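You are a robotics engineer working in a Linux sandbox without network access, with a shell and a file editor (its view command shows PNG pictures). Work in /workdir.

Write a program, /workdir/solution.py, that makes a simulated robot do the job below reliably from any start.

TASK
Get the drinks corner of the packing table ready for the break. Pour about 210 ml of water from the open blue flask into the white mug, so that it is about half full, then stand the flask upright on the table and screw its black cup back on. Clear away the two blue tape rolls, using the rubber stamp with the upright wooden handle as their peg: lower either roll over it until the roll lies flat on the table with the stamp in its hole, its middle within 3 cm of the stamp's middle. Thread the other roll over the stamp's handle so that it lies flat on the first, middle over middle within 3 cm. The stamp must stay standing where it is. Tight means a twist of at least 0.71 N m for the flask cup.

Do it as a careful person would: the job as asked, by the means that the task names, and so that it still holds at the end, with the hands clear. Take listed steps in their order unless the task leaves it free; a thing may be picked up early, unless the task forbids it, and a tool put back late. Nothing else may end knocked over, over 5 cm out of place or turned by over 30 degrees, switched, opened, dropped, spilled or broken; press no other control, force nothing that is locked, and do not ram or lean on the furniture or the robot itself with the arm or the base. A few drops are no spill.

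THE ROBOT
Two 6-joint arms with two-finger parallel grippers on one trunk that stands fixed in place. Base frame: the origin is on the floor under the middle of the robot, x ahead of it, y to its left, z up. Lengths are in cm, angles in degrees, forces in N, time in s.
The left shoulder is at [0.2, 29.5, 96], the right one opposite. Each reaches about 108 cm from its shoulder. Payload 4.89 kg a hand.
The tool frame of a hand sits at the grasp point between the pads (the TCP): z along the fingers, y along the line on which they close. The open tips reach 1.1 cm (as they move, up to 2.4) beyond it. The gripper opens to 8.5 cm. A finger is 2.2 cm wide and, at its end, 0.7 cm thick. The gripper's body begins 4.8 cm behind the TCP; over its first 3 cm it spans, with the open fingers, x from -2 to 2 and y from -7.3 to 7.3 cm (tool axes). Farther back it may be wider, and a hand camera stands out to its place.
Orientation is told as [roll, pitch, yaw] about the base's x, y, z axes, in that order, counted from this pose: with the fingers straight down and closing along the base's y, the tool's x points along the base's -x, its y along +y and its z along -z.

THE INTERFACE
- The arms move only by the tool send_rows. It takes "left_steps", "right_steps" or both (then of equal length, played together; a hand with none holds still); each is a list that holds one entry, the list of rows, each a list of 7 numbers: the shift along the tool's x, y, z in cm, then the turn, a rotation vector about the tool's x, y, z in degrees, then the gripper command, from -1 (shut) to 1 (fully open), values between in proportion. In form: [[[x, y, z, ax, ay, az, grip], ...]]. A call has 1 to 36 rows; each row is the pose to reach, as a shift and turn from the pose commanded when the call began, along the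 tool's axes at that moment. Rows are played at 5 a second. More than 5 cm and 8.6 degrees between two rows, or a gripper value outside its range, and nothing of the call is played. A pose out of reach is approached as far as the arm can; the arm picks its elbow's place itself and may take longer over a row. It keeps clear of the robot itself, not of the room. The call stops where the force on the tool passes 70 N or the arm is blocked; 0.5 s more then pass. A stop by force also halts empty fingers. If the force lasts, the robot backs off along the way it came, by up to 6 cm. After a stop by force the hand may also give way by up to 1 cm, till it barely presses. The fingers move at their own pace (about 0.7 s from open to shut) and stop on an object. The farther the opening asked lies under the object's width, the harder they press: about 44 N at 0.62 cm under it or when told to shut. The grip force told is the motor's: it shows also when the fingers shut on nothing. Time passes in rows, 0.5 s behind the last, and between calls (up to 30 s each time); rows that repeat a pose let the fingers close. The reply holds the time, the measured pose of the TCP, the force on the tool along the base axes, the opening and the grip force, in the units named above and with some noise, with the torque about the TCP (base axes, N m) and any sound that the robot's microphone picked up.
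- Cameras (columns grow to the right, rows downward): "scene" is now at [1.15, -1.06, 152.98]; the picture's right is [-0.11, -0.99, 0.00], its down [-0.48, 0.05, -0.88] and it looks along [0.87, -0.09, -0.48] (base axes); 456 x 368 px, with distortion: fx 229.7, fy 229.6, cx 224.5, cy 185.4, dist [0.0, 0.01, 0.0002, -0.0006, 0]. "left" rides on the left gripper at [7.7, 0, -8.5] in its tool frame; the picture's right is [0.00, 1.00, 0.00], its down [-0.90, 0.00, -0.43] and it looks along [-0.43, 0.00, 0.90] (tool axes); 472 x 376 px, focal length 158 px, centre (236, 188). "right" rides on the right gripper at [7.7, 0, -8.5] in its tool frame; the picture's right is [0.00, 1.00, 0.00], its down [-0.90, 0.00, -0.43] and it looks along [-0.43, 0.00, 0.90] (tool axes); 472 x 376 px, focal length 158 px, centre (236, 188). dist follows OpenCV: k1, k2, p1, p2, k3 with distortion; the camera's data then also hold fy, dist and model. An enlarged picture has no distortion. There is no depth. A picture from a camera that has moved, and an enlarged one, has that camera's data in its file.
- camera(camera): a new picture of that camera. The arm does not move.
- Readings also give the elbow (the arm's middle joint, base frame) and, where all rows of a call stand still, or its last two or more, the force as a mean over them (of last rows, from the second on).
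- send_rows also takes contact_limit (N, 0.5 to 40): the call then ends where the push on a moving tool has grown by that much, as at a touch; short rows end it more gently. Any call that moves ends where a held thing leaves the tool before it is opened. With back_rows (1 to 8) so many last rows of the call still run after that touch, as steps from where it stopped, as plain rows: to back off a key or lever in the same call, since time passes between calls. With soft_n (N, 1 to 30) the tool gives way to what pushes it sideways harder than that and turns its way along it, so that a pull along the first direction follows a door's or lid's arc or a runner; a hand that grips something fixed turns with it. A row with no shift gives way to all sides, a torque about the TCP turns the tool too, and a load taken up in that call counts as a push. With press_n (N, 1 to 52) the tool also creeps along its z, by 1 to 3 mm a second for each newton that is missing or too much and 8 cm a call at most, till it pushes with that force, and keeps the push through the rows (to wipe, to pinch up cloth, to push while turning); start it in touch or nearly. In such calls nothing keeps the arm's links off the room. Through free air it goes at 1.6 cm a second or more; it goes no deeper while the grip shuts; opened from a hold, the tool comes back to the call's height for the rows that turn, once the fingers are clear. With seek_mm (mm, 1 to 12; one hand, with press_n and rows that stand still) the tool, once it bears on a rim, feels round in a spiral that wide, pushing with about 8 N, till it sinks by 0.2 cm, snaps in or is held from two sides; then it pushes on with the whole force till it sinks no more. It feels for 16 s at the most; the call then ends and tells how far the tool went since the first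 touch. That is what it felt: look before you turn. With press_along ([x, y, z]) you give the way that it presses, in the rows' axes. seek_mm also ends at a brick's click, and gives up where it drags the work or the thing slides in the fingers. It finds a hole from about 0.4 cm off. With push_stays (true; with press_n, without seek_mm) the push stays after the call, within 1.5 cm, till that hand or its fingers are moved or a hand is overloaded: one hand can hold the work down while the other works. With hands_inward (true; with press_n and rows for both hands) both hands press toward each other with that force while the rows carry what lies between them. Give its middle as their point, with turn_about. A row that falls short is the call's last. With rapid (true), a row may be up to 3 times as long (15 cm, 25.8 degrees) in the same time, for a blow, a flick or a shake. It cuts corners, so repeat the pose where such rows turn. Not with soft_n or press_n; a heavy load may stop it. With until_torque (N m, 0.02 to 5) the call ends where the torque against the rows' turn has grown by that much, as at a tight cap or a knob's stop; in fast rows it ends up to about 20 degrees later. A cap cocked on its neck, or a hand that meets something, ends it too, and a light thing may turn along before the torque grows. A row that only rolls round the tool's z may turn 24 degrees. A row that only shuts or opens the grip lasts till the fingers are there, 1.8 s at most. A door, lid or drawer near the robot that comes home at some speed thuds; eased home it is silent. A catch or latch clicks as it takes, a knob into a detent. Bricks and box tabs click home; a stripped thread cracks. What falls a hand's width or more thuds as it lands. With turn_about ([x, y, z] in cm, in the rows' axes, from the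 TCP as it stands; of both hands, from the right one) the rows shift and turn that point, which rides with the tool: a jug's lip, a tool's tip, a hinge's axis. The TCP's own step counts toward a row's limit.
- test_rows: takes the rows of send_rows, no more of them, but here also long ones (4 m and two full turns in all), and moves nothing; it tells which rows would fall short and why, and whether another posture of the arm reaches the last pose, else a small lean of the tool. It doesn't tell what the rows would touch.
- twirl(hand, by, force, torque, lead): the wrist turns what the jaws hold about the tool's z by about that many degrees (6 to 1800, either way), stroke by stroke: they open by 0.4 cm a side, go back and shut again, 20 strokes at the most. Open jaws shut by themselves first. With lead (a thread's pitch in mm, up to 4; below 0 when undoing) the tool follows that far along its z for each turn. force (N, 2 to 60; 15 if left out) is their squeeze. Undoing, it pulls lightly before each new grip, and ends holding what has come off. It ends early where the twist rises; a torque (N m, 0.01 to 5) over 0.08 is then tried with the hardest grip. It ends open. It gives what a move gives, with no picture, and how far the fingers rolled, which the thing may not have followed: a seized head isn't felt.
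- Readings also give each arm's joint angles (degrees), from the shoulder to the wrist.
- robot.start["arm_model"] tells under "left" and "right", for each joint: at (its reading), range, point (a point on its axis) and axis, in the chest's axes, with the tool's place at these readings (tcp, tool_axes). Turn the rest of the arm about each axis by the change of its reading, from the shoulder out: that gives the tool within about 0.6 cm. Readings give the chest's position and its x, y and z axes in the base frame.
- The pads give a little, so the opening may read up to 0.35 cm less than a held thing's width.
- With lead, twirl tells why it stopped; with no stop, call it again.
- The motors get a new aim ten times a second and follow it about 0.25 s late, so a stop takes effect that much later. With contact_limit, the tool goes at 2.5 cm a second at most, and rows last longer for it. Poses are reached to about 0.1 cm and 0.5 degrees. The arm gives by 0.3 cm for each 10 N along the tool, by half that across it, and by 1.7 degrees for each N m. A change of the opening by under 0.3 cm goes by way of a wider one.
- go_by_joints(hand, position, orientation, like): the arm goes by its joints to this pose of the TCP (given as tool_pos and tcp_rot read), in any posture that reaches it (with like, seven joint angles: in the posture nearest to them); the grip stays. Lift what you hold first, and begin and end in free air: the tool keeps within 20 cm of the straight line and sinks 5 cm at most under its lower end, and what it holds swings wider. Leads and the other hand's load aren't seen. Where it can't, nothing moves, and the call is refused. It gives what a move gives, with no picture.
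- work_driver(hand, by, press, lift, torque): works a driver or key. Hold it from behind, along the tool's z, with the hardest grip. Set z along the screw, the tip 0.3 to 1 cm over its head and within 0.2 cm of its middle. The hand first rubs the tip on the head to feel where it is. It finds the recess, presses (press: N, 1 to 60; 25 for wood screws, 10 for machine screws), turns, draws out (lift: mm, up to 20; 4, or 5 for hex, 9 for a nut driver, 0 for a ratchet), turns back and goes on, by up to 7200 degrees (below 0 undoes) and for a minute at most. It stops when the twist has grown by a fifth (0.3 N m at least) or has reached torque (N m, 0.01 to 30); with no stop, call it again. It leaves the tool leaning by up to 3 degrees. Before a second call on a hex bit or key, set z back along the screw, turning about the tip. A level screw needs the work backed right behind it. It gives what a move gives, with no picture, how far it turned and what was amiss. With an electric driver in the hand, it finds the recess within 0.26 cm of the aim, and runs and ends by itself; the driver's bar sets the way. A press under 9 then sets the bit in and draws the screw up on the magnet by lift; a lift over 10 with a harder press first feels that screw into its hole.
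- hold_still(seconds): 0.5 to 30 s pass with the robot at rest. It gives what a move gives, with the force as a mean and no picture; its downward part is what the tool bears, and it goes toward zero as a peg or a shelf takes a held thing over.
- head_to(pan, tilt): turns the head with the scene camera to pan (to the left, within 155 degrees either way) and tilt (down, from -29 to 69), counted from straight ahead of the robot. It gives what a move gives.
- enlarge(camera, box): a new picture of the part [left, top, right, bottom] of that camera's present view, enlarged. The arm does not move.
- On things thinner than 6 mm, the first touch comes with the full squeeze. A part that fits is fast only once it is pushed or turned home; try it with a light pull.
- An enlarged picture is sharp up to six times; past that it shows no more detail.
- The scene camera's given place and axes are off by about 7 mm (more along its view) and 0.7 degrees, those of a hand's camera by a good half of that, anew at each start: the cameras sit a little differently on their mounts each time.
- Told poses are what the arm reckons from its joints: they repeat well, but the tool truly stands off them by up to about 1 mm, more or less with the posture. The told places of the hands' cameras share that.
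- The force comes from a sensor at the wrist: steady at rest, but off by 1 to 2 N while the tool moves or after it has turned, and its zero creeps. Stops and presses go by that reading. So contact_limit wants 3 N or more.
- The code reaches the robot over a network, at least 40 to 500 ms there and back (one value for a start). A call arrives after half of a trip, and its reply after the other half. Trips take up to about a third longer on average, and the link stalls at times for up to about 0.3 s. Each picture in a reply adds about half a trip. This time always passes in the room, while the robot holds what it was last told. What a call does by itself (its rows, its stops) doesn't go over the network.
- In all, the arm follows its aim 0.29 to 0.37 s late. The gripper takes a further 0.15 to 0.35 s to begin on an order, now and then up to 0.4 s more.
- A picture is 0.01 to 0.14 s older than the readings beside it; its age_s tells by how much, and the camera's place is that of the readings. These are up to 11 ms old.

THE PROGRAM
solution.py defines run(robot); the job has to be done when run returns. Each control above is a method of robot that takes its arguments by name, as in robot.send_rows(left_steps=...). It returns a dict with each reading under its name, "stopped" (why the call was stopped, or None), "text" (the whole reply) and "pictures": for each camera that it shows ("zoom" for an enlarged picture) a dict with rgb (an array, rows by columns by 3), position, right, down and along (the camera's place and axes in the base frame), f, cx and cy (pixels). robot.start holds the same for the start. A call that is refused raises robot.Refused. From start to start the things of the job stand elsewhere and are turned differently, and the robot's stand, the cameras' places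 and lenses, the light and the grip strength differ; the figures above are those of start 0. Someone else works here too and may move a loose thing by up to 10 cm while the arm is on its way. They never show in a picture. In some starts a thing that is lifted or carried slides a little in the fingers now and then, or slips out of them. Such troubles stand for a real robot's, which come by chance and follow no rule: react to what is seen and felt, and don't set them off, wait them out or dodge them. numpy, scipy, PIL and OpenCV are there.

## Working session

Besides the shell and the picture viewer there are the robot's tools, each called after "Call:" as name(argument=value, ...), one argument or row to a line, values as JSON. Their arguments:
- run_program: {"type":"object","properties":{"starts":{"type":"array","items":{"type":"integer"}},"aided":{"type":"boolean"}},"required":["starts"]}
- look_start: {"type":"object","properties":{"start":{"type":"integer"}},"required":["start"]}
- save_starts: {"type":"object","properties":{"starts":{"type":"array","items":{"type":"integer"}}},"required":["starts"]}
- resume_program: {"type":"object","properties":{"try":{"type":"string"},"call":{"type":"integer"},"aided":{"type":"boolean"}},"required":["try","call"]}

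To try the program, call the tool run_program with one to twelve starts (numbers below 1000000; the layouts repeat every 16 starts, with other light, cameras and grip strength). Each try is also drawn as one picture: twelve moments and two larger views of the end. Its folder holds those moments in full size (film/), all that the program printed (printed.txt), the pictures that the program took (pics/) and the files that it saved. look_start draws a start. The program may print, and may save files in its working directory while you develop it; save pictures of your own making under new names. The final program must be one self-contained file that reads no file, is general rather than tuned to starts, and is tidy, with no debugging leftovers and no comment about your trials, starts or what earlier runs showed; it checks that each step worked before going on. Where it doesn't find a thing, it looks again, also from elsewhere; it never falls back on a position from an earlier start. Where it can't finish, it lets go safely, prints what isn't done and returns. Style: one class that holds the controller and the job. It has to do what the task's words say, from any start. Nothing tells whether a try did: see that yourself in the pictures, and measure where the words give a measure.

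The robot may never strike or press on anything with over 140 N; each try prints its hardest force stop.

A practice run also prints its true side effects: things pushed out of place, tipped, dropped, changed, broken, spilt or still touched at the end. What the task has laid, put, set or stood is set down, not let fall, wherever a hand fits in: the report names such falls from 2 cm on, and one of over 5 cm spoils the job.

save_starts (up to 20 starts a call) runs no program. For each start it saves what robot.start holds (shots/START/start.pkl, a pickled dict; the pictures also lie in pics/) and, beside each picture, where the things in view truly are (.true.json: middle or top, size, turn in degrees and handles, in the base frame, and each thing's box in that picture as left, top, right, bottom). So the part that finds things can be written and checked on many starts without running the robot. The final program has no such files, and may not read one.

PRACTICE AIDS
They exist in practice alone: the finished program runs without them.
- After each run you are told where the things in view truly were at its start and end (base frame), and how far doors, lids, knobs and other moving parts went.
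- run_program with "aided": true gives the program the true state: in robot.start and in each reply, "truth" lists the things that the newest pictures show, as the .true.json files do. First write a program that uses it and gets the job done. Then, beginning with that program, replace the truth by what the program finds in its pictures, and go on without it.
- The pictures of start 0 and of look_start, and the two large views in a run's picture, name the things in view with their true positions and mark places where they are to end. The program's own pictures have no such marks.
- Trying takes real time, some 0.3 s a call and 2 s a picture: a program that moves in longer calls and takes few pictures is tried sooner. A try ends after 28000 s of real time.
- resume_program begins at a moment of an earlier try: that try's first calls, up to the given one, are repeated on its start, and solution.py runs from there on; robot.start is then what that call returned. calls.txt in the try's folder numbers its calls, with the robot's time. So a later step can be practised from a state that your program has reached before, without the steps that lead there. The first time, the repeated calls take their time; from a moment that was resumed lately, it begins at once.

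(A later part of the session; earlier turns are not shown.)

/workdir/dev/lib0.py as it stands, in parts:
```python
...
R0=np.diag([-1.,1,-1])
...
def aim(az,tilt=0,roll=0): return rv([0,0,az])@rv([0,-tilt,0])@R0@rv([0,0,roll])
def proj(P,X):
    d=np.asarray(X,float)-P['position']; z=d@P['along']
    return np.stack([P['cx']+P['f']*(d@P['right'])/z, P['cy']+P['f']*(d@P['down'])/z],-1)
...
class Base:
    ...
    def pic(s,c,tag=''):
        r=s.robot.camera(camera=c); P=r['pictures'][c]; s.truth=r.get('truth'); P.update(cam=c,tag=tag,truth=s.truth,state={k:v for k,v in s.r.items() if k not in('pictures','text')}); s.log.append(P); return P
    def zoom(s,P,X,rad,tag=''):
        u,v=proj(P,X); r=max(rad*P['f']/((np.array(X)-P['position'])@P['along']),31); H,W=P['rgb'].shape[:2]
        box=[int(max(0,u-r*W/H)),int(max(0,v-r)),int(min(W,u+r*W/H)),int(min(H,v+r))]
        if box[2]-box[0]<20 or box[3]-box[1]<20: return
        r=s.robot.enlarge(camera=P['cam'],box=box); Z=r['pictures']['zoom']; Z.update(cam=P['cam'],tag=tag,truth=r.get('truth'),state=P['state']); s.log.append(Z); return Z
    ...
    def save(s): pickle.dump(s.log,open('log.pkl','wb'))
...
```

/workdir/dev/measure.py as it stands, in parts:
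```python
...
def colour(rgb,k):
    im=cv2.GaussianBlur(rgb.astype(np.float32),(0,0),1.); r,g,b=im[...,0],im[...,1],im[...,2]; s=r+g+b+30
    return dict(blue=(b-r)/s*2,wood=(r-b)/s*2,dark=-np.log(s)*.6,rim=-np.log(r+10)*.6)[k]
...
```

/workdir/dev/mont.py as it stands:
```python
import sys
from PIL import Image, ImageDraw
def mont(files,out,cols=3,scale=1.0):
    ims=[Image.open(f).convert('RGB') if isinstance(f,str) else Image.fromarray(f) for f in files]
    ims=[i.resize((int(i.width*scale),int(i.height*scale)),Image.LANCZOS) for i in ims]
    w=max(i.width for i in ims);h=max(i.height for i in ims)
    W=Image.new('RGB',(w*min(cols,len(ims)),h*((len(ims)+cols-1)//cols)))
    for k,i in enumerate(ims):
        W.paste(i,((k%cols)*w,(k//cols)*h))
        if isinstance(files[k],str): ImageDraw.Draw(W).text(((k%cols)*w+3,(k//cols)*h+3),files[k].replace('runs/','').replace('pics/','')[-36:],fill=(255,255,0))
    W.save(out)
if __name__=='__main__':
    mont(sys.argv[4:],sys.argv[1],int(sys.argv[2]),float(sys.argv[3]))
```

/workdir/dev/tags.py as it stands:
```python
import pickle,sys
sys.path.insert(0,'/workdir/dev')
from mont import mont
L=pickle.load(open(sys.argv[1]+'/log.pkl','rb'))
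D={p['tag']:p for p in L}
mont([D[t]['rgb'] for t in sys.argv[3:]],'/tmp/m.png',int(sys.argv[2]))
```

```bash
cd /workdir; grep -v '^$' runs/008_start0/out.txt | sed -e "s/'size': \[[^]]*\], //g" -e "s/ q \[[^]]*\]//" -e "s/'//g" | cut -c1-480;  python3 dev/tags.py runs/008_start0 4 held over z0 z1 ze tb tc zt te tg zs th
```

```text
STOP stopped in row 6 (right hand): the force on the tool changed by as much as was asked; the commanded pose now lies on the rows line, as far along as the tool got
down 19.3 [64.07, -1.95, 102.02] [0.0, -62.2, 28.0] F [0.1, 0.4, -3.9] T [0.03, -0.06, -0.02] open 7.4 43.3 {stopped: "stopped in row 6 (right hand): the force on the tool changed by as much as was asked; the commanded pose now lies on the rows line, as far along as the tool got", stopped in row 6 (right hand): "the force on the tool changed by as much as was asked; the commanded pose now lies on the rows line, as far along as the tool got"}
cup 29.8 [63.0, 14.96, 95.06] [0.1, 0.5, -30.1] F [-1.14, 0.28, -0.39] T [0.0, -0.09, 0.06] open 7.27 43.4 {}
up 33.6 [62.94, 15.03, 122.99] [-0.1, -0.3, -30.1] F [-1.35, 0.07, -1.16] T [-0.02, -0.18, 0.05] open 7.27 43.3 {}
STOP stopped in row 18 (left hand): the force on the tool changed by as much as was asked; the commanded pose now lies on the rows line, as far along as the tool got
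on 43.1 [64.01, -1.99, 115.35] [-0.2, 0.0, -30.0] F [-0.67, -0.17, -0.18] T [0.01, -0.07, -0.01] open 7.27 42.8 {}
 43.1 [64.04, -2.01, 102.03] [-0.1, -62.1, 28.1] F [0.8, 0.47, -4.82] T [-0.02, 0.01, 0.07] open 7.4 43.3 {}
[{name: vacuum flask, centre: [64.0, -2.0, 102.7], yaw: -88.0, tilt: 0, foot_top_z: [90.0, 115.3]}, {name: flask cup, centre: [64.0, -2.0, 113.6], yaw: 180.0, tilt: 0, foot_top_z: [110.3, 116.9]}]
twirl 81.1 [63.98, -2.08, 115.08] [0.2, 0.3, -33.0] F [-0.52, 0.46, -0.16] T [-0.03, -0.04, 0.01] open 8.51 0.0 {stopped: the twist at the wrist rose to the torque asked for, fingers rolled: 356.0, strokes: 5}
 81.1 [63.95, -2.0, 102.14] [0.0, -62.3, 27.9] F [0.3, 0.42, -0.3] T [0.02, 0.05, -0.01] open 7.24 43.9 {stopped: the twist at the wrist rose to the torque asked for, fingers rolled: 356.0, strokes: 5}
[{name: vacuum flask, centre: [63.9, -2.0, 102.6], yaw: -102.0, tilt: 0, foot_top_z: [90.0, 115.3]}, {name: flask cup, centre: [63.9, -2.0, 113.2], yaw: 171.0, tilt: 0, foot_top_z: [109.9, 116.5]}]
torque 85.4 [64.0, -2.1, 115.11] [0.2, 0.3, -34.7] F [0.5, 0.0, 0.0] T [-0.03, 0.06, 0.06] open 7.24 43.2 {stopped: stopped in row 5 (left hand): the torque grew by the amount asked; the commanded pose is now the measured one, stopped in row 5 (left hand): the torque grew by the amount asked; the commanded pose is now the measured one}
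 85.4 [63.96, -2.01, 102.14] [0.0, -62.2, 26.3] F [-0.2, 0.4, -3.3] T [-0.01, -0.03, -0.12] open 7.24 44.0 {stopped: stopped in row 5 (left hand): the torque grew by the amount asked; the commanded pose is now the measured one, stopped in row 5 (left hand): the torque grew by the amount asked; the commanded pose is now the measured one}
 86.9 [64.01, -2.09, 115.11] [0.2, 0.3, -34.7] F [0.34, -0.3, 0.28] T [0.06, -0.01, 0.0] open 7.24 43.2 {}
 86.9 [63.97, -2.01, 102.14] [0.0, -62.2, 26.4] F [-0.7, 0.07, -4.4] T [-0.01, 0.03, -0.02] open 7.24 43.5 {}
[{name: vacuum flask, centre: [63.9, -2.0, 102.6], yaw: -103.0, tilt: 0, foot_top_z: [90.0, 115.3]}, {name: flask cup, centre: [63.9, -2.0, 113.2], yaw: 170.0, tilt: 0, foot_top_z: [109.9, 116.5]}]
tb 102.6 [77.01, 27.06, 96.5] [-0.5, -35.1, 0.4] F [2.2, -1.9, 1.3] T [0.19, 0.32, 0.13] open 3.83 0.1 {}
tc 104.9 [77.0, 27.14, 92.54] [0.1, -35.1, 0.1] F [0.2, 1.3, 2.4] T [0.0, 0.01, 0.01] open 3.83 0.3 {}
tshut 106.6 [76.98, 27.12, 92.66] [0.0, -35.2, -0.3] F [-0.3, 0.62, 2.54] T [-0.11, -0.06, -0.04] open 1.96 44.0 {}
[{name: masking tape, centre: [77.3, 31.5, 102.0], yaw: -105.0, tilt: 0, foot_top_z: [100.7, 103.2]}, {name: masking tape, centre: [91.2, -5.9, 91.2], yaw: -98.0, tilt: 0, foot_top_z: [90.0, 92.5]}] [{name: rubber stamp, centre: [66.6, 29.6, 93.9], yaw: -178.0, tilt: 0, foot_top_z: [90.0, 97.9]}]
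STOP stopped in row 7 (left hand): the force on the tool changed by as much as was asked; the commanded pose now lies on the rows line, as far along as the tool got
laid 115.0 [65.35, 24.62, 94.44] [0.3, -35.1, -0.1] F [0.6, -0.3, -1.1] T [0.0, 0.06, 0.02] open 1.96 44.0 {stopped: "stopped in row 7 (left hand): the force on the tool changed by as much as was asked; the commanded pose now lies on the rows line, as far along as the tool got", stopped in row 7 (left hand): "the force on the tool changed by as much as was asked; the commanded pose now lies on the rows line, as far along as the tool got"}
[{name: masking tape, centre: [65.8, 29.1, 93.1], yaw: -105.0, tilt: 1, foot_top_z: [91.8, 94.5]}, {name: masking tape, centre: [91.2, -5.9, 91.2], yaw: -98.0, tilt: 0, foot_top_z: [90.0, 92.5]}] [{name: rubber stamp, centre: [66.6, 29.6, 93.9], yaw: -178.0, tilt: 0, foot_top_z: [90.0, 97.9]}]
let 116.7 [65.37, 24.6, 94.5] [0.3, -35.2, -0.1] F [0.21, 0.29, -0.42] T [-0.06, -0.03, -0.06] open 2.75 0.2 {}
[{name: masking tape, centre: [66.4, 29.4, 91.2], yaw: -103.0, tilt: 0, foot_top_z: [90.0, 92.5]}, {name: masking tape, centre: [91.2, -5.9, 91.2], yaw: -98.0, tilt: 0, foot_top_z: [90.0, 92.5]}] [{name: rubber stamp, centre: [66.6, 29.6, 93.9], yaw: -178.0, tilt: 0, foot_top_z: [90.0, 97.9]}]
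```

View /tmp/m.png

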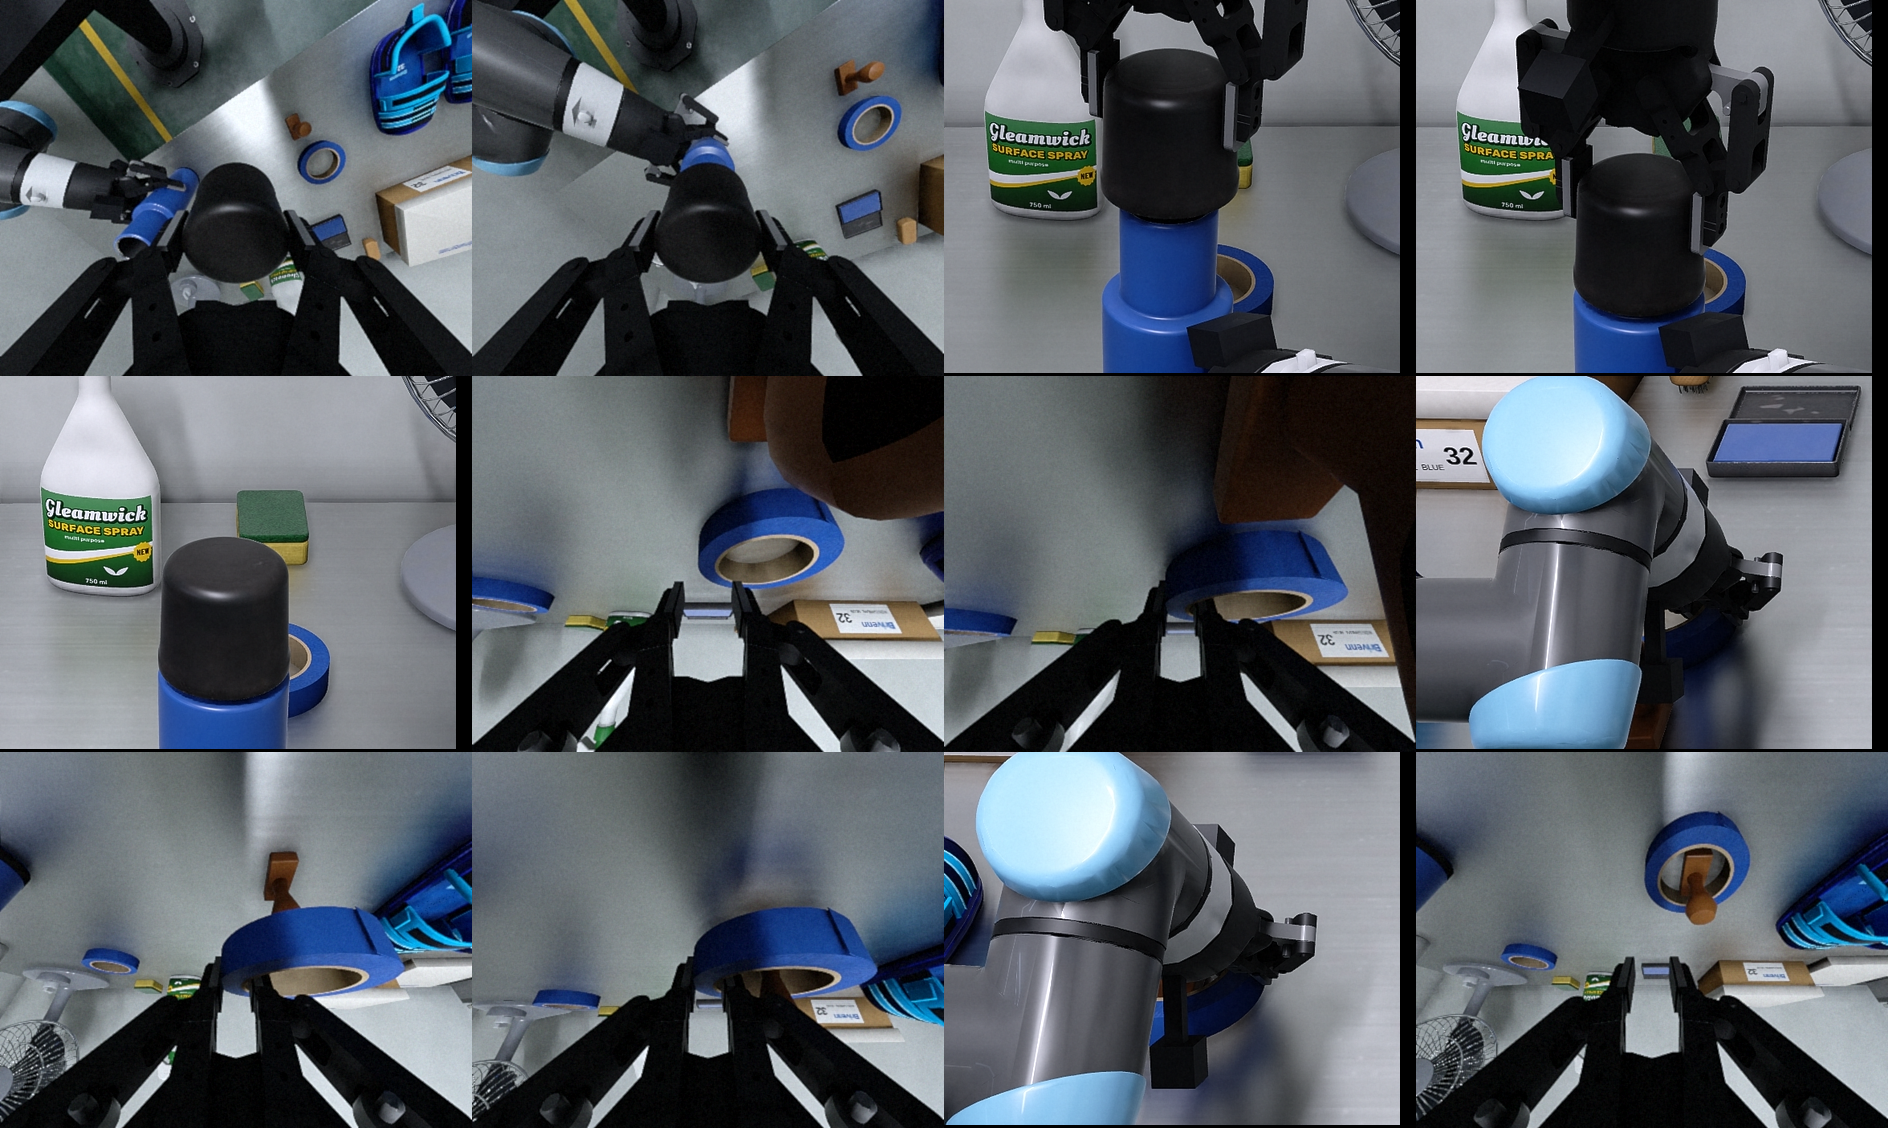

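```bash
cd /workdir
cat > dev/p1.py <<'E'
"""Pours water from the flask into the mug, closes the flask and stacks two tape rolls over the stamp.

Lengths are in cm and angles in degrees. A pose is a 4 x 4 matrix; that of a thing sits at the middle of its foot.
"""
import heapq
from itertools import product
from types import SimpleNamespace

import cv2
import numpy as np
from numpy.linalg import inv, norm
from scipy import ndimage
from scipy.spatial.transform import Rotation

HANDS = ("left", "right")
ROLLS = ("roll 1", "roll 2")
THINGS = ("flask", "cup", "mug", "stamp") + ROLLS
UP = np.array([0.0, 0.0, 1.0])

# The robot.
UPPER_ARM, FOREARM, WRIST_INSET, WRIST_LINK, TOOL_LENGTH = 42.5, 39.2, 13.4, 10.0, 24.2
HAND_CAMERA = np.array([7.7, 0.0, -8.5])
OPEN = 8.5

# The workplace: the part of the table that is searched, and the room left to what else stands there.
TABLE_HEIGHT = 90.0
AREA_X, AREA_Y = (48.0, 108.0), (-60.0, 60.0)
FREE_DEPTH = 41.0
CLUTTER_HEIGHT = 9.0
SIDE_LIMIT = 74.0

# The things: radius and height of the room each takes, and the mug's inside.
SIZE = {"flask": (3.8, 26.5), "cup": (3.7, 6.6), "mug": (7.4, 8.0), "stamp": (3.0, 7.9), "roll": (5.6, 2.5)}
FLASK_HEIGHT, LIP_RADIUS = 25.3, 2.6
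CUP_SEAT = 19.9
MUG_BORE, MUG_FLOOR = 4.0, 0.3

# How far a fit may shift and turn a thing from its guess, along and about the thing's own axes.
STANDING = (5.0, 5.0, 0.02, 0.01, 0.01, 20.0)
UNCALIBRATED = (5.0, 5.0, 1.0, 0.5, 0.5, 20.0)
LOOSE = (1.0, 1.0, 1.0, 8.0, 8.0, 0.01)

# The job.
WATER_ML = 210.0
TIGHT_NM = 0.71


def frame(shift=(0, 0, 0), turn=(0, 0, 0)):
    """The pose with this position and rotation vector."""
    pose = np.eye(4)
    pose[:3, :3] = cv2.Rodrigues(np.radians(np.asarray(turn, float)))[0]
    pose[:3, 3] = shift
    return pose


def turn_of(pose):
    return Rotation.from_matrix(pose[:3, :3]).as_rotvec(degrees=True)


def lean_of(pose):
    return np.degrees(np.arccos(np.clip(pose[2, 2], -1, 1)))


def carried(pose, points):
    return np.asarray(points) @ pose[:3, :3].T + pose[:3, 3]


def apart(one, other):
    return norm(one[:3, 3] - other[:3, 3])


def bearing(vector):
    return np.degrees(np.arctan2(vector[1], vector[0]))


def heading(azimuth, elevation=0.0):
    a, e = np.radians([azimuth, elevation])
    return np.array([np.cos(a) * np.cos(e), np.sin(a) * np.cos(e), np.sin(e)])


def hand_pose(position, azimuth, tilt=0.0, roll=0.0):
    """A tool pose whose fingers are tilted from straight down toward the azimuth."""
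    return frame(position, UP * azimuth) @ frame(turn=(0, 180 - tilt, 0)) @ frame(turn=UP * roll)


def lathe(*profile, count=72):
    """Points on the rings of a profile of (height, radius) pairs."""
    angle = np.linspace(0, 2 * np.pi, count, endpoint=False)
    return np.vstack([np.c_[r * np.cos(angle), r * np.sin(angle), np.full(count, z)] for z, r in profile])


# How each thing looks: its colour and its convex parts, as a solid, a hole or a thin line of that colour.
SOLID, HOLE, LINE = 1, -1, 0
STAMP_BLOCK = np.vstack([lathe((0.42, 0.2), (1.8, 0.2), count=12) + (x, y, 0)
                         for x, y in product((-2.55, 2.55), (-1.16, 1.16))])
LOOKS = {
    "flask": ("blue", [(lathe((1.3, 3.7), (19.2, 3.7)), SOLID), (lathe((19.0, 2.64), (25.2, 2.64)), SOLID)]),
    "cup": ("black", [(lathe((0.0, 3.7), (1.7, 3.6), (6.0, 3.37), (6.3, 3.17), (6.6, 2.75)), SOLID)]),
    "mug": ("black", [(lathe((7.8, 4.28)), LINE)]),
    "stamp": ("wood", [(STAMP_BLOCK, SOLID), (lathe((3.8, 0.76), (6.6, 1.55), (7.7, 1.14)), SOLID)]),
    "roll": ("blue", [(lathe((0.0, 5.55), (2.5, 5.55)), SOLID), (lathe((2.5, 4.15)), HOLE)]),
}


def kind_of(name):
    return name.split()[0]


class DrinksCorner:
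    """The controller and the job. A step that cannot be done raises RuntimeError."""

    def __init__(self, robot):
        self.robot = robot
        self.state = robot.start
        chest = np.array(self.state["chest position"])
        self.base = {hand: chest + self.state["arm_model"][hand]["point"][0] for hand in HANDS}
        self.opening = {hand: OPEN for hand in HANDS}
        self.mount = {camera: np.eye(4) for camera in HANDS + ("scene",)}
        self.table = TABLE_HEIGHT
        self.front = AREA_X[0]
        self.clutter = None
        self.things = {}
        self.held = {}
        self.water = 0.0

E
cat > dev/p2.py <<'E'
    # ---------------------------------------------------------------- the arms and the room they need

    def tool(self, hand):
        pose = frame(self.state[hand + "_tool_pos"])
        turn = Rotation.from_euler("xyz", self.state[hand + "_tcp_rot"], degrees=True)
        pose[:3, :3] = turn.as_matrix() @ np.diag([-1.0, 1.0, -1.0])
        return pose

    def home(self, hand):
        """A resting pose out of the head's view of the table."""
        return hand_pose(self.base[hand] + (29, 8 * np.sign(self.base[hand][1]), 34), 0)

    def arm_balls(self, hand, poses):
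        """Which tool poses the arm reaches with room to spare, and balls (x, y, z, radius) covering it in each."""
        base, inward = self.base[hand], -np.sign(self.base[hand][1])
        tool_x, tool_z = poses[:, :3, 0], poses[:, :3, 2]
        wrist = poses[:, :3, 3] - TOOL_LENGTH * tool_z - base
        radius = np.maximum(norm(wrist[:, :2], axis=1), WRIST_INSET)
        azimuth = np.arctan2(wrist[:, 1], wrist[:, 0]) - inward * np.arcsin(WRIST_INSET / radius)
        ahead = np.c_[np.cos(azimuth), np.sin(azimuth), np.zeros(len(poses))]
        side = np.cross(UP, ahead)
        link = np.cross(tool_z, side)
        wrist_bend = norm(link, axis=1)
        link /= wrist_bend[:, None] + 1e-9
        knee = wrist - WRIST_LINK * link
        end = knee - inward * WRIST_INSET * side
        span = norm(end, axis=1)
        rise = np.arctan2(end[:, 2], (end * ahead).sum(1))
        rise += np.arccos(np.clip((UPPER_ARM ** 2 + span ** 2 - FOREARM ** 2) / (2 * UPPER_ARM * span), -1, 1))
        elbow = UPPER_ARM * (np.cos(rise)[:, None] * ahead + np.sin(rise)[:, None] * UP)
        reached = ((span < UPPER_ARM + FOREARM - 1.2) & ((end * ahead).sum(1) > 8) & (span > 20)
                   & (wrist_bend > 0.4) & ((tool_x * link).sum(1) < np.cos(np.radians(10)))
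                   & ((link * ahead).sum(1) > -0.2))
        joints = [(wrist - 5 * link, 4.4), (knee - 1.5 * link, 5.4), (elbow + inward * 7 * side, 6.5),
                  (elbow + inward * 14 * side, 7.5)]
        joints += [(knee + share * (end - knee), 4.8) for share in (0.35, 0.7, 1.05)]
        joints += [(end + share * (elbow - end), 4.6 + 1.8 * share) for share in np.linspace(0.14, 1, 7)]
        return reached, np.stack([np.c_[base + at, np.full(len(poses), r)] for at, r in joints], axis=1)

    @staticmethod
    def hand_balls(opening, load):
        """Balls covering the gripper, its camera and its load, in the tool frame."""
        half = opening / 2
        tip = np.sqrt(5.75 ** 2 - (half - 0.57) ** 2) - 3.3
        balls = [(0, 0, z, 4.4) for z in (-10, -13.5, -17, -21)]
        balls += [(0, 0, -25.5, 5.4), (8.3, 0, -9.8, 2.2), (5.5, 0, -10, 1.5)]
        for side in (-1, 1):
            balls += [(0, side * (half + 0.2), tip - 1.0, 1.1), (0, side * (half + 0.5), tip - 2.8, 1.3),
                      (0, side * (half + 1.6), tip - 4.8, 1.8), (0, side * (half / 2 + 3.6), -5.4, 1.8),
                      (0, side * 5.2, -7.8, 1.9)]
        if load:
            cover = {"flask": [(0, 0, z, 4.0) for z in (3, 6.5, 10, 13.5, 17)] + [(0, 0, 23, 3.1)],
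                     "cup": [(0, 0, 3.3, 4.6)],
                     "roll": [(*at, 1.6) for at in lathe((1.25, 4.3), count=10)]}[kind_of(load.name)]
            balls += [(*carried(load.pose, ball[:3]), ball[3]) for ball in cover]
        return np.array(balls)

    def body(self, hand, poses, opening=None, load=None):
        """Which poses can be taken, and the balls of arm, hand and load in each; grip and load default to now."""
        poses = np.asarray(poses)
        reached, arm = self.arm_balls(hand, poses)
        over_table = arm[..., 0] + arm[..., 3] > self.front - 2
        reached &= ~(over_table & (arm[..., 2] - arm[..., 3] < self.table + 1.5)).any(1)
        local = self.hand_balls(opening or self.state[hand + "_opening"], load or self.held.get(hand))
        balls = np.tile(local, (len(poses), 1, 1))
        balls[..., :3] = np.einsum("nij,mj->nmi", poses[:, :3, :3], local[:, :3]) + poses[:, None, :3, 3]
        return reached, np.concatenate([arm, balls], axis=1)

    def other_arm(self, hand):
        other = HANDS[hand == "left"]
        return self.body(other, [self.tool(other)])[1][0]

    @staticmethod
    def gap_to_block(balls, beside, top):
        above = balls[..., 2] - top
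        outside = np.hypot(np.maximum(beside, 0), np.maximum(above, 0))
        return outside + np.minimum(np.maximum(beside, above), 0) - balls[..., 3]

    def gap_to_thing(self, balls, name, pose):
        radius, height = SIZE[kind_of(name)]
        middle = carried(pose, UP * height / 2)
        return self.gap_to_block(balls, norm(balls[..., :2] - middle[:2], axis=-1) - radius, middle[2] + height / 2)

    def gap_to_things(self, balls, ignore=()):
        skipped = set(ignore) | {load.name for load in self.held.values()}
        gaps = [self.gap_to_thing(balls, name, pose) for name, pose in self.things.items() if name not in skipped]
        return np.min(gaps + [np.full(balls.shape[:-1], 99.0)], axis=0)

    def gap_to_room(self, balls):
        """The gap to the side wall, the tall things along the back of the table and the clutter on it."""
        behind = np.maximum(self.front + FREE_DEPTH - balls[..., 0], self.table + 14 - balls[..., 2])
        gap = np.minimum(behind, SIDE_LIMIT + balls[..., 1]) - balls[..., 3]
        if self.clutter is None:
            return gap
        cells = [balls[..., 0] - AREA_X[0], balls[..., 1] - AREA_Y[0]]
        beside = ndimage.map_coordinates(self.clutter, cells, order=1, mode="nearest")
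        return np.minimum(gap, self.gap_to_block(balls, beside, self.table + CLUTTER_HEIGHT))

    @staticmethod
    def gap_to_balls(balls, others):
        at, to = balls[..., :3], others[:, :3]
        squares = (at ** 2).sum(-1)[..., None] + (to ** 2).sum(-1) - 2 * at @ to.T
        return (np.sqrt(np.abs(squares)) - others[:, 3]).min(-1) - balls[..., 3]

    def clearance(self, hand, poses, ignore=(), others=None, **grip):
        """The least gap round the arm in each pose; far below zero for a pose out of reach."""
        reached, balls = self.body(hand, poses, **grip)
        gap = np.minimum(self.gap_to_things(balls, ignore), self.gap_to_room(balls))
        if others is not None:
            gap = np.minimum(gap, self.gap_to_balls(balls, others) - 1)
        return np.where(reached, gap.min(1), -99.0)

    @staticmethod
    def sight_lines(eye, points):
        """Balls of no size strung from each point toward the eye."""
        share = np.linspace(0, 1, 40)[:, None] ** 2
        along = points[..., None, :] + share * (eye - points)[..., None, :]
        return np.concatenate([along, np.zeros_like(along[..., :1])], axis=-1)

    # ---------------------------------------------------------------- moving

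    @staticmethod
    def line(start, goal, step=4.0, swing=7.5):
        """Rows from start to goal that set off and arrive gently."""
        shift, turn = goal[:3, 3] - start[:3, 3], turn_of(inv(start) @ goal)
        length = max(norm(shift) / step, norm(turn) / swing)
        pace = np.r_[0.25, 0.6, np.ones(int(np.ceil(length - 1.7))), 0.6, 0.25] if length > 0.7 else np.ones(2)
        return [frame(shift * share) @ start @ frame(turn=turn * share) for share in np.cumsum(pace) / pace.sum()]

    def play(self, hand, poses, **options):
        """Takes the tool through the poses; returns why it stopped early, or None."""
        grip = 2 * self.opening[hand] / OPEN - 1
        for first in range(0, len(poses), 36):
            steps = inv(self.tool(hand)) @ np.array(poses[first:first + 36])
            rows = [np.r_[step[:3, 3], turn_of(step), grip].tolist() for step in steps]
            self.state = self.robot.send_rows(**{hand + "_steps": [rows]}, **options)
            if self.state["stopped"]:
                return self.state["stopped"]
        return None

    def move(self, hand, goal, step=2.0, **options):
        return self.play(hand, self.line(self.tool(hand), goal, step, 5.0), **options)

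    def set_grip(self, hand, opening):
        """Opens or shuts the fingers and returns the width that they come to."""
        self.opening[hand] = opening
        self.play(hand, [self.tool(hand)] * 3)
        return self.state[hand + "_opening"]

    def route(self, hand, goal):
        """Rows to the goal that keep clear of everything, by way of raised and drawn-back poses; or None."""
        start, others = self.tool(hand), self.other_arm(hand)
        nodes = [start, goal] + ([] if hand in self.held else [self.home(hand)])
        halfway = frame((goal[:3, 3] - start[:3, 3]) / 2) @ start @ frame(turn=turn_of(inv(start) @ goal) / 2)
        for pose in (start, halfway, goal):
            outward = bearing(pose[:3, 3] - self.base[hand])
            for rise, back in product((0, 7, 14, 24, 34), (0, 10, 24)):
                if pose[2, 3] + rise < self.table + 62:
                    nodes.append(frame(UP * rise - back * heading(outward)) @ pose)
            if hand not in self.held:
                lookout = self.base[hand] + 52 * heading(outward) + 34 * UP
                nodes += [hand_pose(lookout, outward, 15, roll) for roll in (-90, 0, 90)]
        ends = self.clearance(hand, [start, goal], others=others)

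        def free(one, other):
            poses = np.array(self.line(nodes[one], nodes[other], 2.0, 5.0))
            from_ends = norm(poses[:, None, :3, 3] - np.array([start[:3, 3], goal[:3, 3]]), axis=2)
            eased = np.where(ends > -50, ends - 0.4 + 0.15 * from_ends, np.where(from_ends < 4, ends, 3.0))
            return (self.clearance(hand, poses, others=others) >= np.minimum(eased.min(1), 3.0)).all()

        def effort(one, other):
            return apart(nodes[one], nodes[other]) + 12 * norm(nodes[one][:3, :3] - nodes[other][:3, :3])

        queue, seen = [(0.0, 0.0, [0])], set()
        while queue:
            _, cost, chain = heapq.heappop(queue)
            if chain[-1] in seen or (len(chain) > 1 and not free(*chain[-2:])):
                continue
            if chain[-1] == 1:
                step = 3.0 if hand in self.held else 4.2
                return [pose for a, b in zip(chain, chain[1:]) for pose in self.line(nodes[a], nodes[b], step)]
            seen.add(chain[-1])
            for node in set(range(len(nodes))) - seen:
                so_far = cost + effort(chain[-1], node) + 5
                heapq.heappush(queue, (so_far + effort(node, 1), so_far, chain + [node]))
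        return None

    def travel(self, hand, goal):
        if np.allclose(self.tool(hand), goal, atol=0.15):
            return
        rows = self.route(hand, goal)
        if rows is None:
            raise RuntimeError(f"the {hand} arm finds no clear way")
        stopped = self.play(hand, rows)
        if stopped or apart(self.tool(hand), goal) > 2:
            raise RuntimeError(f"the {hand} arm did not get through ({stopped or 'it fell short'})")

    def park(self, *hands):
        for hand in hands:
            self.travel(hand, self.home(hand))

E
cat > dev/p3.py <<'E'
    # ---------------------------------------------------------------- pictures and outlines

    @staticmethod
    def as_view(camera, picture):
        """A picture with its camera's data and a map of how strongly each pixel shows each colour."""
        told = frame(picture["position"])
        told[:3, :3] = np.c_[picture["right"], picture["down"], picture["along"]]
        rgb = cv2.GaussianBlur(picture["rgb"].astype(np.float32), (0, 0), 0.9)
        total = rgb.sum(2) + 30
        blue = 2 * (rgb[..., 2] - rgb[..., 0]) / total
        return SimpleNamespace(camera=camera, told=told, f=picture["f"], rgb=rgb, size=np.array(rgb.shape[1::-1]),
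                               centre=np.array([picture["cx"], picture["cy"]]) - 0.5,
                               maps={"blue": blue, "wood": -blue, "black": -0.6 * np.log(total)})

    def picture(self, camera):
        return self.as_view(camera, self.robot.camera(camera=camera)["pictures"][camera])

    def close_up(self, view, point, radius):
        """A new, enlarged picture of the ball round a point; None where that is out of view."""
        pixel, depth = self.project(view, point)
        if depth < 3 or not self.within(view, pixel):
            return None
        slant = norm(point - self.eye(view)[:3, 3]) / depth
        half = view.size * np.clip(radius * slant * view.f / depth / view.size[1], 1 / 12, 1 / 2)
        middle = np.clip(pixel, half, view.size - half)
        box = np.round(np.r_[middle - half, middle + half]).astype(int).tolist()
        return self.as_view(view.camera, self.robot.enlarge(camera=view.camera, box=box)["pictures"]["zoom"])

    def eye(self, view):
        return view.told @ self.mount[view.camera]

    def project(self, view, points):
        local = carried(inv(self.eye(view)), points)
        return local[..., :2] / np.maximum(local[..., 2:], 0.5) * view.f + view.centre, local[..., 2]

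    @staticmethod
    def within(view, pixels):
        return ((pixels > 2) & (pixels < view.size - 3)).all(-1)

    @staticmethod
    def sample(image, pixels):
        return ndimage.map_coordinates(image, [pixels[..., 1], pixels[..., 0]], order=1, mode="nearest")

    def outline(self, view, kind, pose):
        """Points of a thing (in its own frame) along its outline, their outward normals in the picture and sorts."""
        parts = []
        for cloud, sort in LOOKS[kind][1]:
            pixels, depth = self.project(view, carried(pose, cloud))
            hull = cv2.convexHull(pixels.astype(np.float32), returnPoints=False)[:, 0]
            hull = np.r_[hull, hull[0]]
            parts.append((cloud[hull], pixels[hull].astype(np.float32), np.maximum(depth[hull], 0.5), sort))
        spacing = sum(cv2.arcLength(part[1], False) for part in parts) / 140
        found = []
        for cloud, pixels, depth, sort in parts:
            sides = np.diff(pixels, axis=0)
            lengths = norm(sides, axis=1) + 1e-6
            run = np.r_[0, np.cumsum(lengths)]
            at = np.interp(np.arange(0, run[-1] - 1e-3, spacing + 1e-3), run, np.arange(len(run)))
            index, share = at.astype(int), (at % 1)[:, None]
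            near, far = (1 - share) / depth[index, None], share / depth[index + 1, None]
            points = (near * cloud[index] + far * cloud[index + 1]) / (near + far)
            normals = sides[index, ::-1] * (1, -1) / lengths[index, None]
            covers = [part[1] for part in parts if part[1] is not pixels and part[3] == sort == SOLID]
            bare = [all(cv2.pointPolygonTest(cover, pixel.tolist(), True) < -2 for cover in covers)
                    for pixel in pixels[index] + share * sides[index]]
            found.append(np.c_[points, normals, np.full(len(points), sort)][np.array(bare, bool)])
        found = np.vstack(found)
        return found[:, :3], found[:, 3:5], found[:, 5]

    def contrast(self, view, kind, pixels, across, sorts):
        """How well the picture shows the thing's edge at the pixels, probing one step across to either side."""
        image = view.maps[LOOKS[kind][0]]
        inner, outer = self.sample(image, pixels - across), self.sample(image, pixels + across)
        if np.all(sorts == LINE):
            return 2 * (self.sample(image, pixels) - np.maximum(inner, outer))
        return (inner - outer) * sorts

    def edges(self, view, kind, pose, reach):
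        """The edges within reach of the outline: its points, and the planes through the camera they should lie in."""
        points, normals, sorts = self.outline(view, kind, pose)
        pixels, depth = self.project(view, carried(pose, points))
        shown = self.within(view, pixels) & (depth > 2)
        per_cm = normals * (view.f / np.maximum(depth, 2))[:, None]
        span = np.maximum(reach, 3 / norm(per_cm, axis=1))
        offsets = np.linspace(-1, 1, 61)
        trial = pixels[:, None] + offsets[:, None] * (per_cm * span[:, None])[:, None]
        across = 1.5 * normals + (0.3 if kind == "mug" else reach / 30) * per_cm
        strength = self.contrast(view, kind, trial, across[:, None], sorts[:, None])
        strength = ndimage.gaussian_filter1d(strength, 2.5 / reach if kind == "mug" else 1, axis=1)
        best = strength.argmax(1)
        good = shown & (strength.max(1) > 0.13) & (abs(offsets[best]) < 1)
        hits = (trial[np.arange(len(best)), best] - view.centre) / view.f
        planes = np.c_[normals, -(normals * hits).sum(1)]
        planes /= norm(planes, axis=1, keepdims=True)
        return points[good], planes[good], max(shown.sum(), 0.5 * len(points), 1)

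    @staticmethod
    def robust_step(slopes, misses, spread, scale, so_far=0.0):
        """The change that best removes the misses, heedless of outliers and within the spread allowed."""
        stiffness = (0.1 / np.asarray(spread)) ** 2
        change = np.zeros(slopes.shape[1])
        for width in (3 * scale, 2 * scale, scale, scale, scale):
            weighted = slopes.T / (1 + ((misses + slopes @ change) / width) ** 2) ** 2
            change = -np.linalg.solve(weighted @ slopes + np.diag(stiffness), weighted @ misses + stiffness * so_far)
        return change

    def fit(self, view, kind, guess, spread, reach=1.2):
        """Fits a thing's outline to a picture. The support is the share of the outline that the picture bears out."""
        change = np.zeros(6)
        pose = guess
        for span in (reach, 0.7 * reach, 0.5, 0.3, 0.2):
            points, planes, expected = self.edges(view, kind, pose, span)
            local = inv(self.eye(view)) @ pose
            normals = planes @ local[:3, :3]
            slopes = np.c_[normals, np.radians(np.cross(points, normals)) * (1, 1, kind == "stamp")]
            misses = (planes * carried(local, points)).sum(1)
            step = self.robust_step(slopes, misses, spread, span / 2.5, change)
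            change += step
            pose = pose @ frame(step[:3], step[3:])
        close = abs(misses + slopes @ step) < max(0.1, norm(local[:3, 3]) / view.f)
        return SimpleNamespace(pose=pose, support=close.sum() / expected, view=view,
                               points=points[close], planes=planes[close])

    def search(self, view, kind, guesses, spread):
        """Fits of a kind of thing to its likeliest places within 5 cm of the guesses, the best first."""
        step = 0.35 if kind == "mug" else 0.7
        shifts = np.array(list(product(np.arange(-4.9, 5, step), np.arange(-4.9, 5, step), [0])))
        peaks = []
        for guess in guesses:
            pixel, depth = self.project(view, carried(guess, UP * SIZE[kind][1] / 2))
            if depth < 4 or (abs(pixel - view.size / 2) > view.size / 2 + 5 * view.f / depth).any():
                continue
            points, normals, sorts = (column[::3] for column in self.outline(view, kind, guess))
            pixels, _ = self.project(view, carried(guess, points) + shifts[:, None])
            strength = self.contrast(view, kind, pixels, normals * 0.55 * view.f / depth, sorts)
            score = (np.clip(strength, -0.2, 0.5) * self.within(view, pixels)).mean(1)
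            peaks.append((score.max(), frame(shifts[score.argmax()]) @ guess))
        peaks = sorted(peaks, key=lambda peak: -peak[0])[:6]
        fits = [self.fit(view, kind, pose @ frame(turn=UP * yaw), spread, 0.9) for score, pose in peaks
                if score > 0.12 for yaw in ((0, 60, 120) if kind == "stamp" else (0,))]
        return sorted(fits, key=lambda found: -found.support)

E
cat > dev/build.sh <<'E'
cd /workdir/dev; cat p[0-9].py > core.py; python3 -c "import core"
E
sh dev/build.sh
cat > solution.py <<'E'
import sys; sys.path.insert(0,'/workdir/dev')
from lib0 import *
def run(robot):
    b=Base(robot)
    b.move('left',[35,50,130],R0); b.move('right',[35,-50,130],R0)
    b.r=robot.head_to(pan=0,tilt=38)
    P=b.pic('scene','wide')
    for y in (-33,0,33): b.zoom(P,(74,y,98),24,f'tile{y}')
    b.move('left',[62,15,125],aim(-20)); P=b.pic('left','l'); b.zoom(P,(75,15,92),20,'lz')
    b.save()
E
```

```text
(no output)
```

Call:
run_program(
  starts=[16,17,18,19],
  aided=true,
)

```text
start 16: the program ran to its end; ended at 14 s after 10 calls; force stops 0; side effects: none; picture: runs/009_start16/film.png
truly, at the start (base frame, cm): vacuum flask middle [65.2, 5.0, 102.6], turned -88.0 degrees; enamel mug middle [83.1, -28.6, 94.0], turned -52.0 degrees; packing table top top [87.8, 48.0, 90.0], turned -90.0 degrees; masking tape middle [77.8, 31.8, 91.2], turned -110.0 degrees; masking tape middle [91.2, -5.9, 91.2], turned -98.0 degrees; flask cup middle [63.0, 15.0, 93.3], turned 180.0 degrees; rubber stamp middle [66.2, 29.3, 93.9], turned 180.0 degrees
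truly, at the end (base frame, cm): vacuum flask middle [65.2, 5.0, 102.6], turned -88.0 degrees; enamel mug middle [83.1, -28.6, 94.0], turned -52.0 degrees; packing table top top [87.8, 48.0, 90.0], turned -90.0 degrees; masking tape middle [77.8, 31.8, 91.2], turned -110.0 degrees; masking tape middle [91.2, -5.9, 91.2], turned -98.0 degrees; flask cup middle [63.0, 15.0, 93.3], turned 180.0 degrees; rubber stamp middle [66.2, 29.3, 93.9], turned 180.0 degrees

start 17: the program ran to its end; ended at 11 s after 10 calls; force stops 0; side effects: none; picture: runs/009_start17/film.png
truly, at the start (base frame, cm): vacuum flask middle [61.0, -14.9, 102.6], turned 174.0 degrees; enamel mug middle [79.3, -30.3, 94.0], turned 74.0 degrees; packing table top top [87.8, 43.0, 90.0], turned -90.0 degrees; masking tape middle [87.8, 16.3, 91.2], turned -119.0 degrees; masking tape middle [89.3, -7.4, 91.2], turned -173.0 degrees; flask cup middle [63.0, 10.0, 93.3], turned 180.0 degrees
truly, at the end (base frame, cm): vacuum flask middle [61.0, -14.9, 102.6], turned 174.0 degrees; enamel mug middle [79.3, -30.3, 94.0], turned 74.0 degrees; packing table top top [87.8, 43.0, 90.0], turned -90.0 degrees; masking tape middle [87.8, 16.3, 91.2], turned -119.0 degrees; masking tape middle [89.3, -7.4, 91.2], turned -173.0 degrees; flask cup middle [63.0, 10.0, 93.3], turned 180.0 degrees; rubber stamp middle [71.0, 8.4, 93.9], turned 180.0 degrees; sandal strap middle [71.0, 45.8, 96.0], turned to -0.0 degrees (shut 0.0, open 125.0)
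truly, parts that move: sandal strap turns from 0 (shut) to 125 (open) degrees: -0 at the start, -0 to -0 on the way, -0 at the end

start 18: the program ran to its end; ended at 11 s after 10 calls; force stops 0; side effects: none; picture: runs/009_start18/film.png
truly, at the start (base frame, cm): vacuum flask middle [79.2, -18.8, 102.6], turned -73.0 degrees; enamel mug middle [85.1, -34.3, 94.0], turned 37.0 degrees; packing table top top [92.8, 38.0, 90.0], turned -90.0 degrees; masking tape middle [89.3, 6.3, 91.2], turned 91.0 degrees; masking tape middle [95.5, -13.2, 91.2], turned -75.0 degrees
truly, at the end (base frame, cm): vacuum flask middle [79.2, -18.8, 102.6], turned -73.0 degrees; enamel mug middle [85.1, -34.3, 94.0], turned 37.0 degrees; packing table top top [92.8, 38.0, 90.0], turned -90.0 degrees; masking tape middle [89.3, 6.3, 91.2], turned 91.0 degrees; masking tape middle [95.5, -13.2, 91.2], turned -75.0 degrees; flask cup middle [68.0, 5.0, 93.3], turned 180.0 degrees; rubber stamp middle [67.9, 24.3, 93.9], turned 180.0 degrees; sandal strap middle [76.0, 40.8, 96.0], turned to -0.0 degrees (shut 0.0, open 125.0); sandal middle [74.1, 41.1, 93.8], turned -92.0 degrees
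truly, parts that move: sandal strap turns from 0 (shut) to 125 (open) degrees: -0 at the start, -0 to -0 on the way, -0 at the end

start 19: the program ran to its end; ended at 10 s after 10 calls; force stops 0; side effects: none; picture: runs/009_start19/film.png
truly, at the start (base frame, cm): vacuum flask middle [57.8, -9.0, 102.6], turned 8.0 degrees; enamel mug middle [64.3, -42.6, 94.0], turned -82.0 degrees; packing table top top [87.8, 38.0, 90.0], turned -90.0 degrees; masking tape middle [89.1, 24.3, 91.2], turned -4.0 degrees; masking tape middle [85.9, -15.6, 91.2], turned 70.0 degrees; flask cup middle [63.0, 5.0, 93.3], turned 180.0 degrees
truly, at the end (base frame, cm): vacuum flask middle [57.8, -9.0, 102.6], turned 8.0 degrees; enamel mug middle [64.3, -42.6, 94.0], turned -82.0 degrees; packing table top top [87.8, 38.0, 90.0], turned -90.0 degrees; masking tape middle [89.1, 24.3, 91.2], turned -4.0 degrees; masking tape middle [85.9, -15.6, 91.2], turned 70.0 degrees; flask cup middle [63.0, 5.0, 93.3], turned 180.0 degrees; rubber stamp middle [76.6, 17.2, 93.9], turned 180.0 degrees; sandal strap middle [71.0, 40.8, 96.0], turned to -0.0 degrees (shut 0.0, open 125.0); sandal middle [69.1, 41.1, 93.8], turned -92.0 degrees
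truly, parts that move: sandal strap turns from 0 (shut) to 125 (open) degrees: -0 at the start, -0 to -0 on the way, -0 at the end
```

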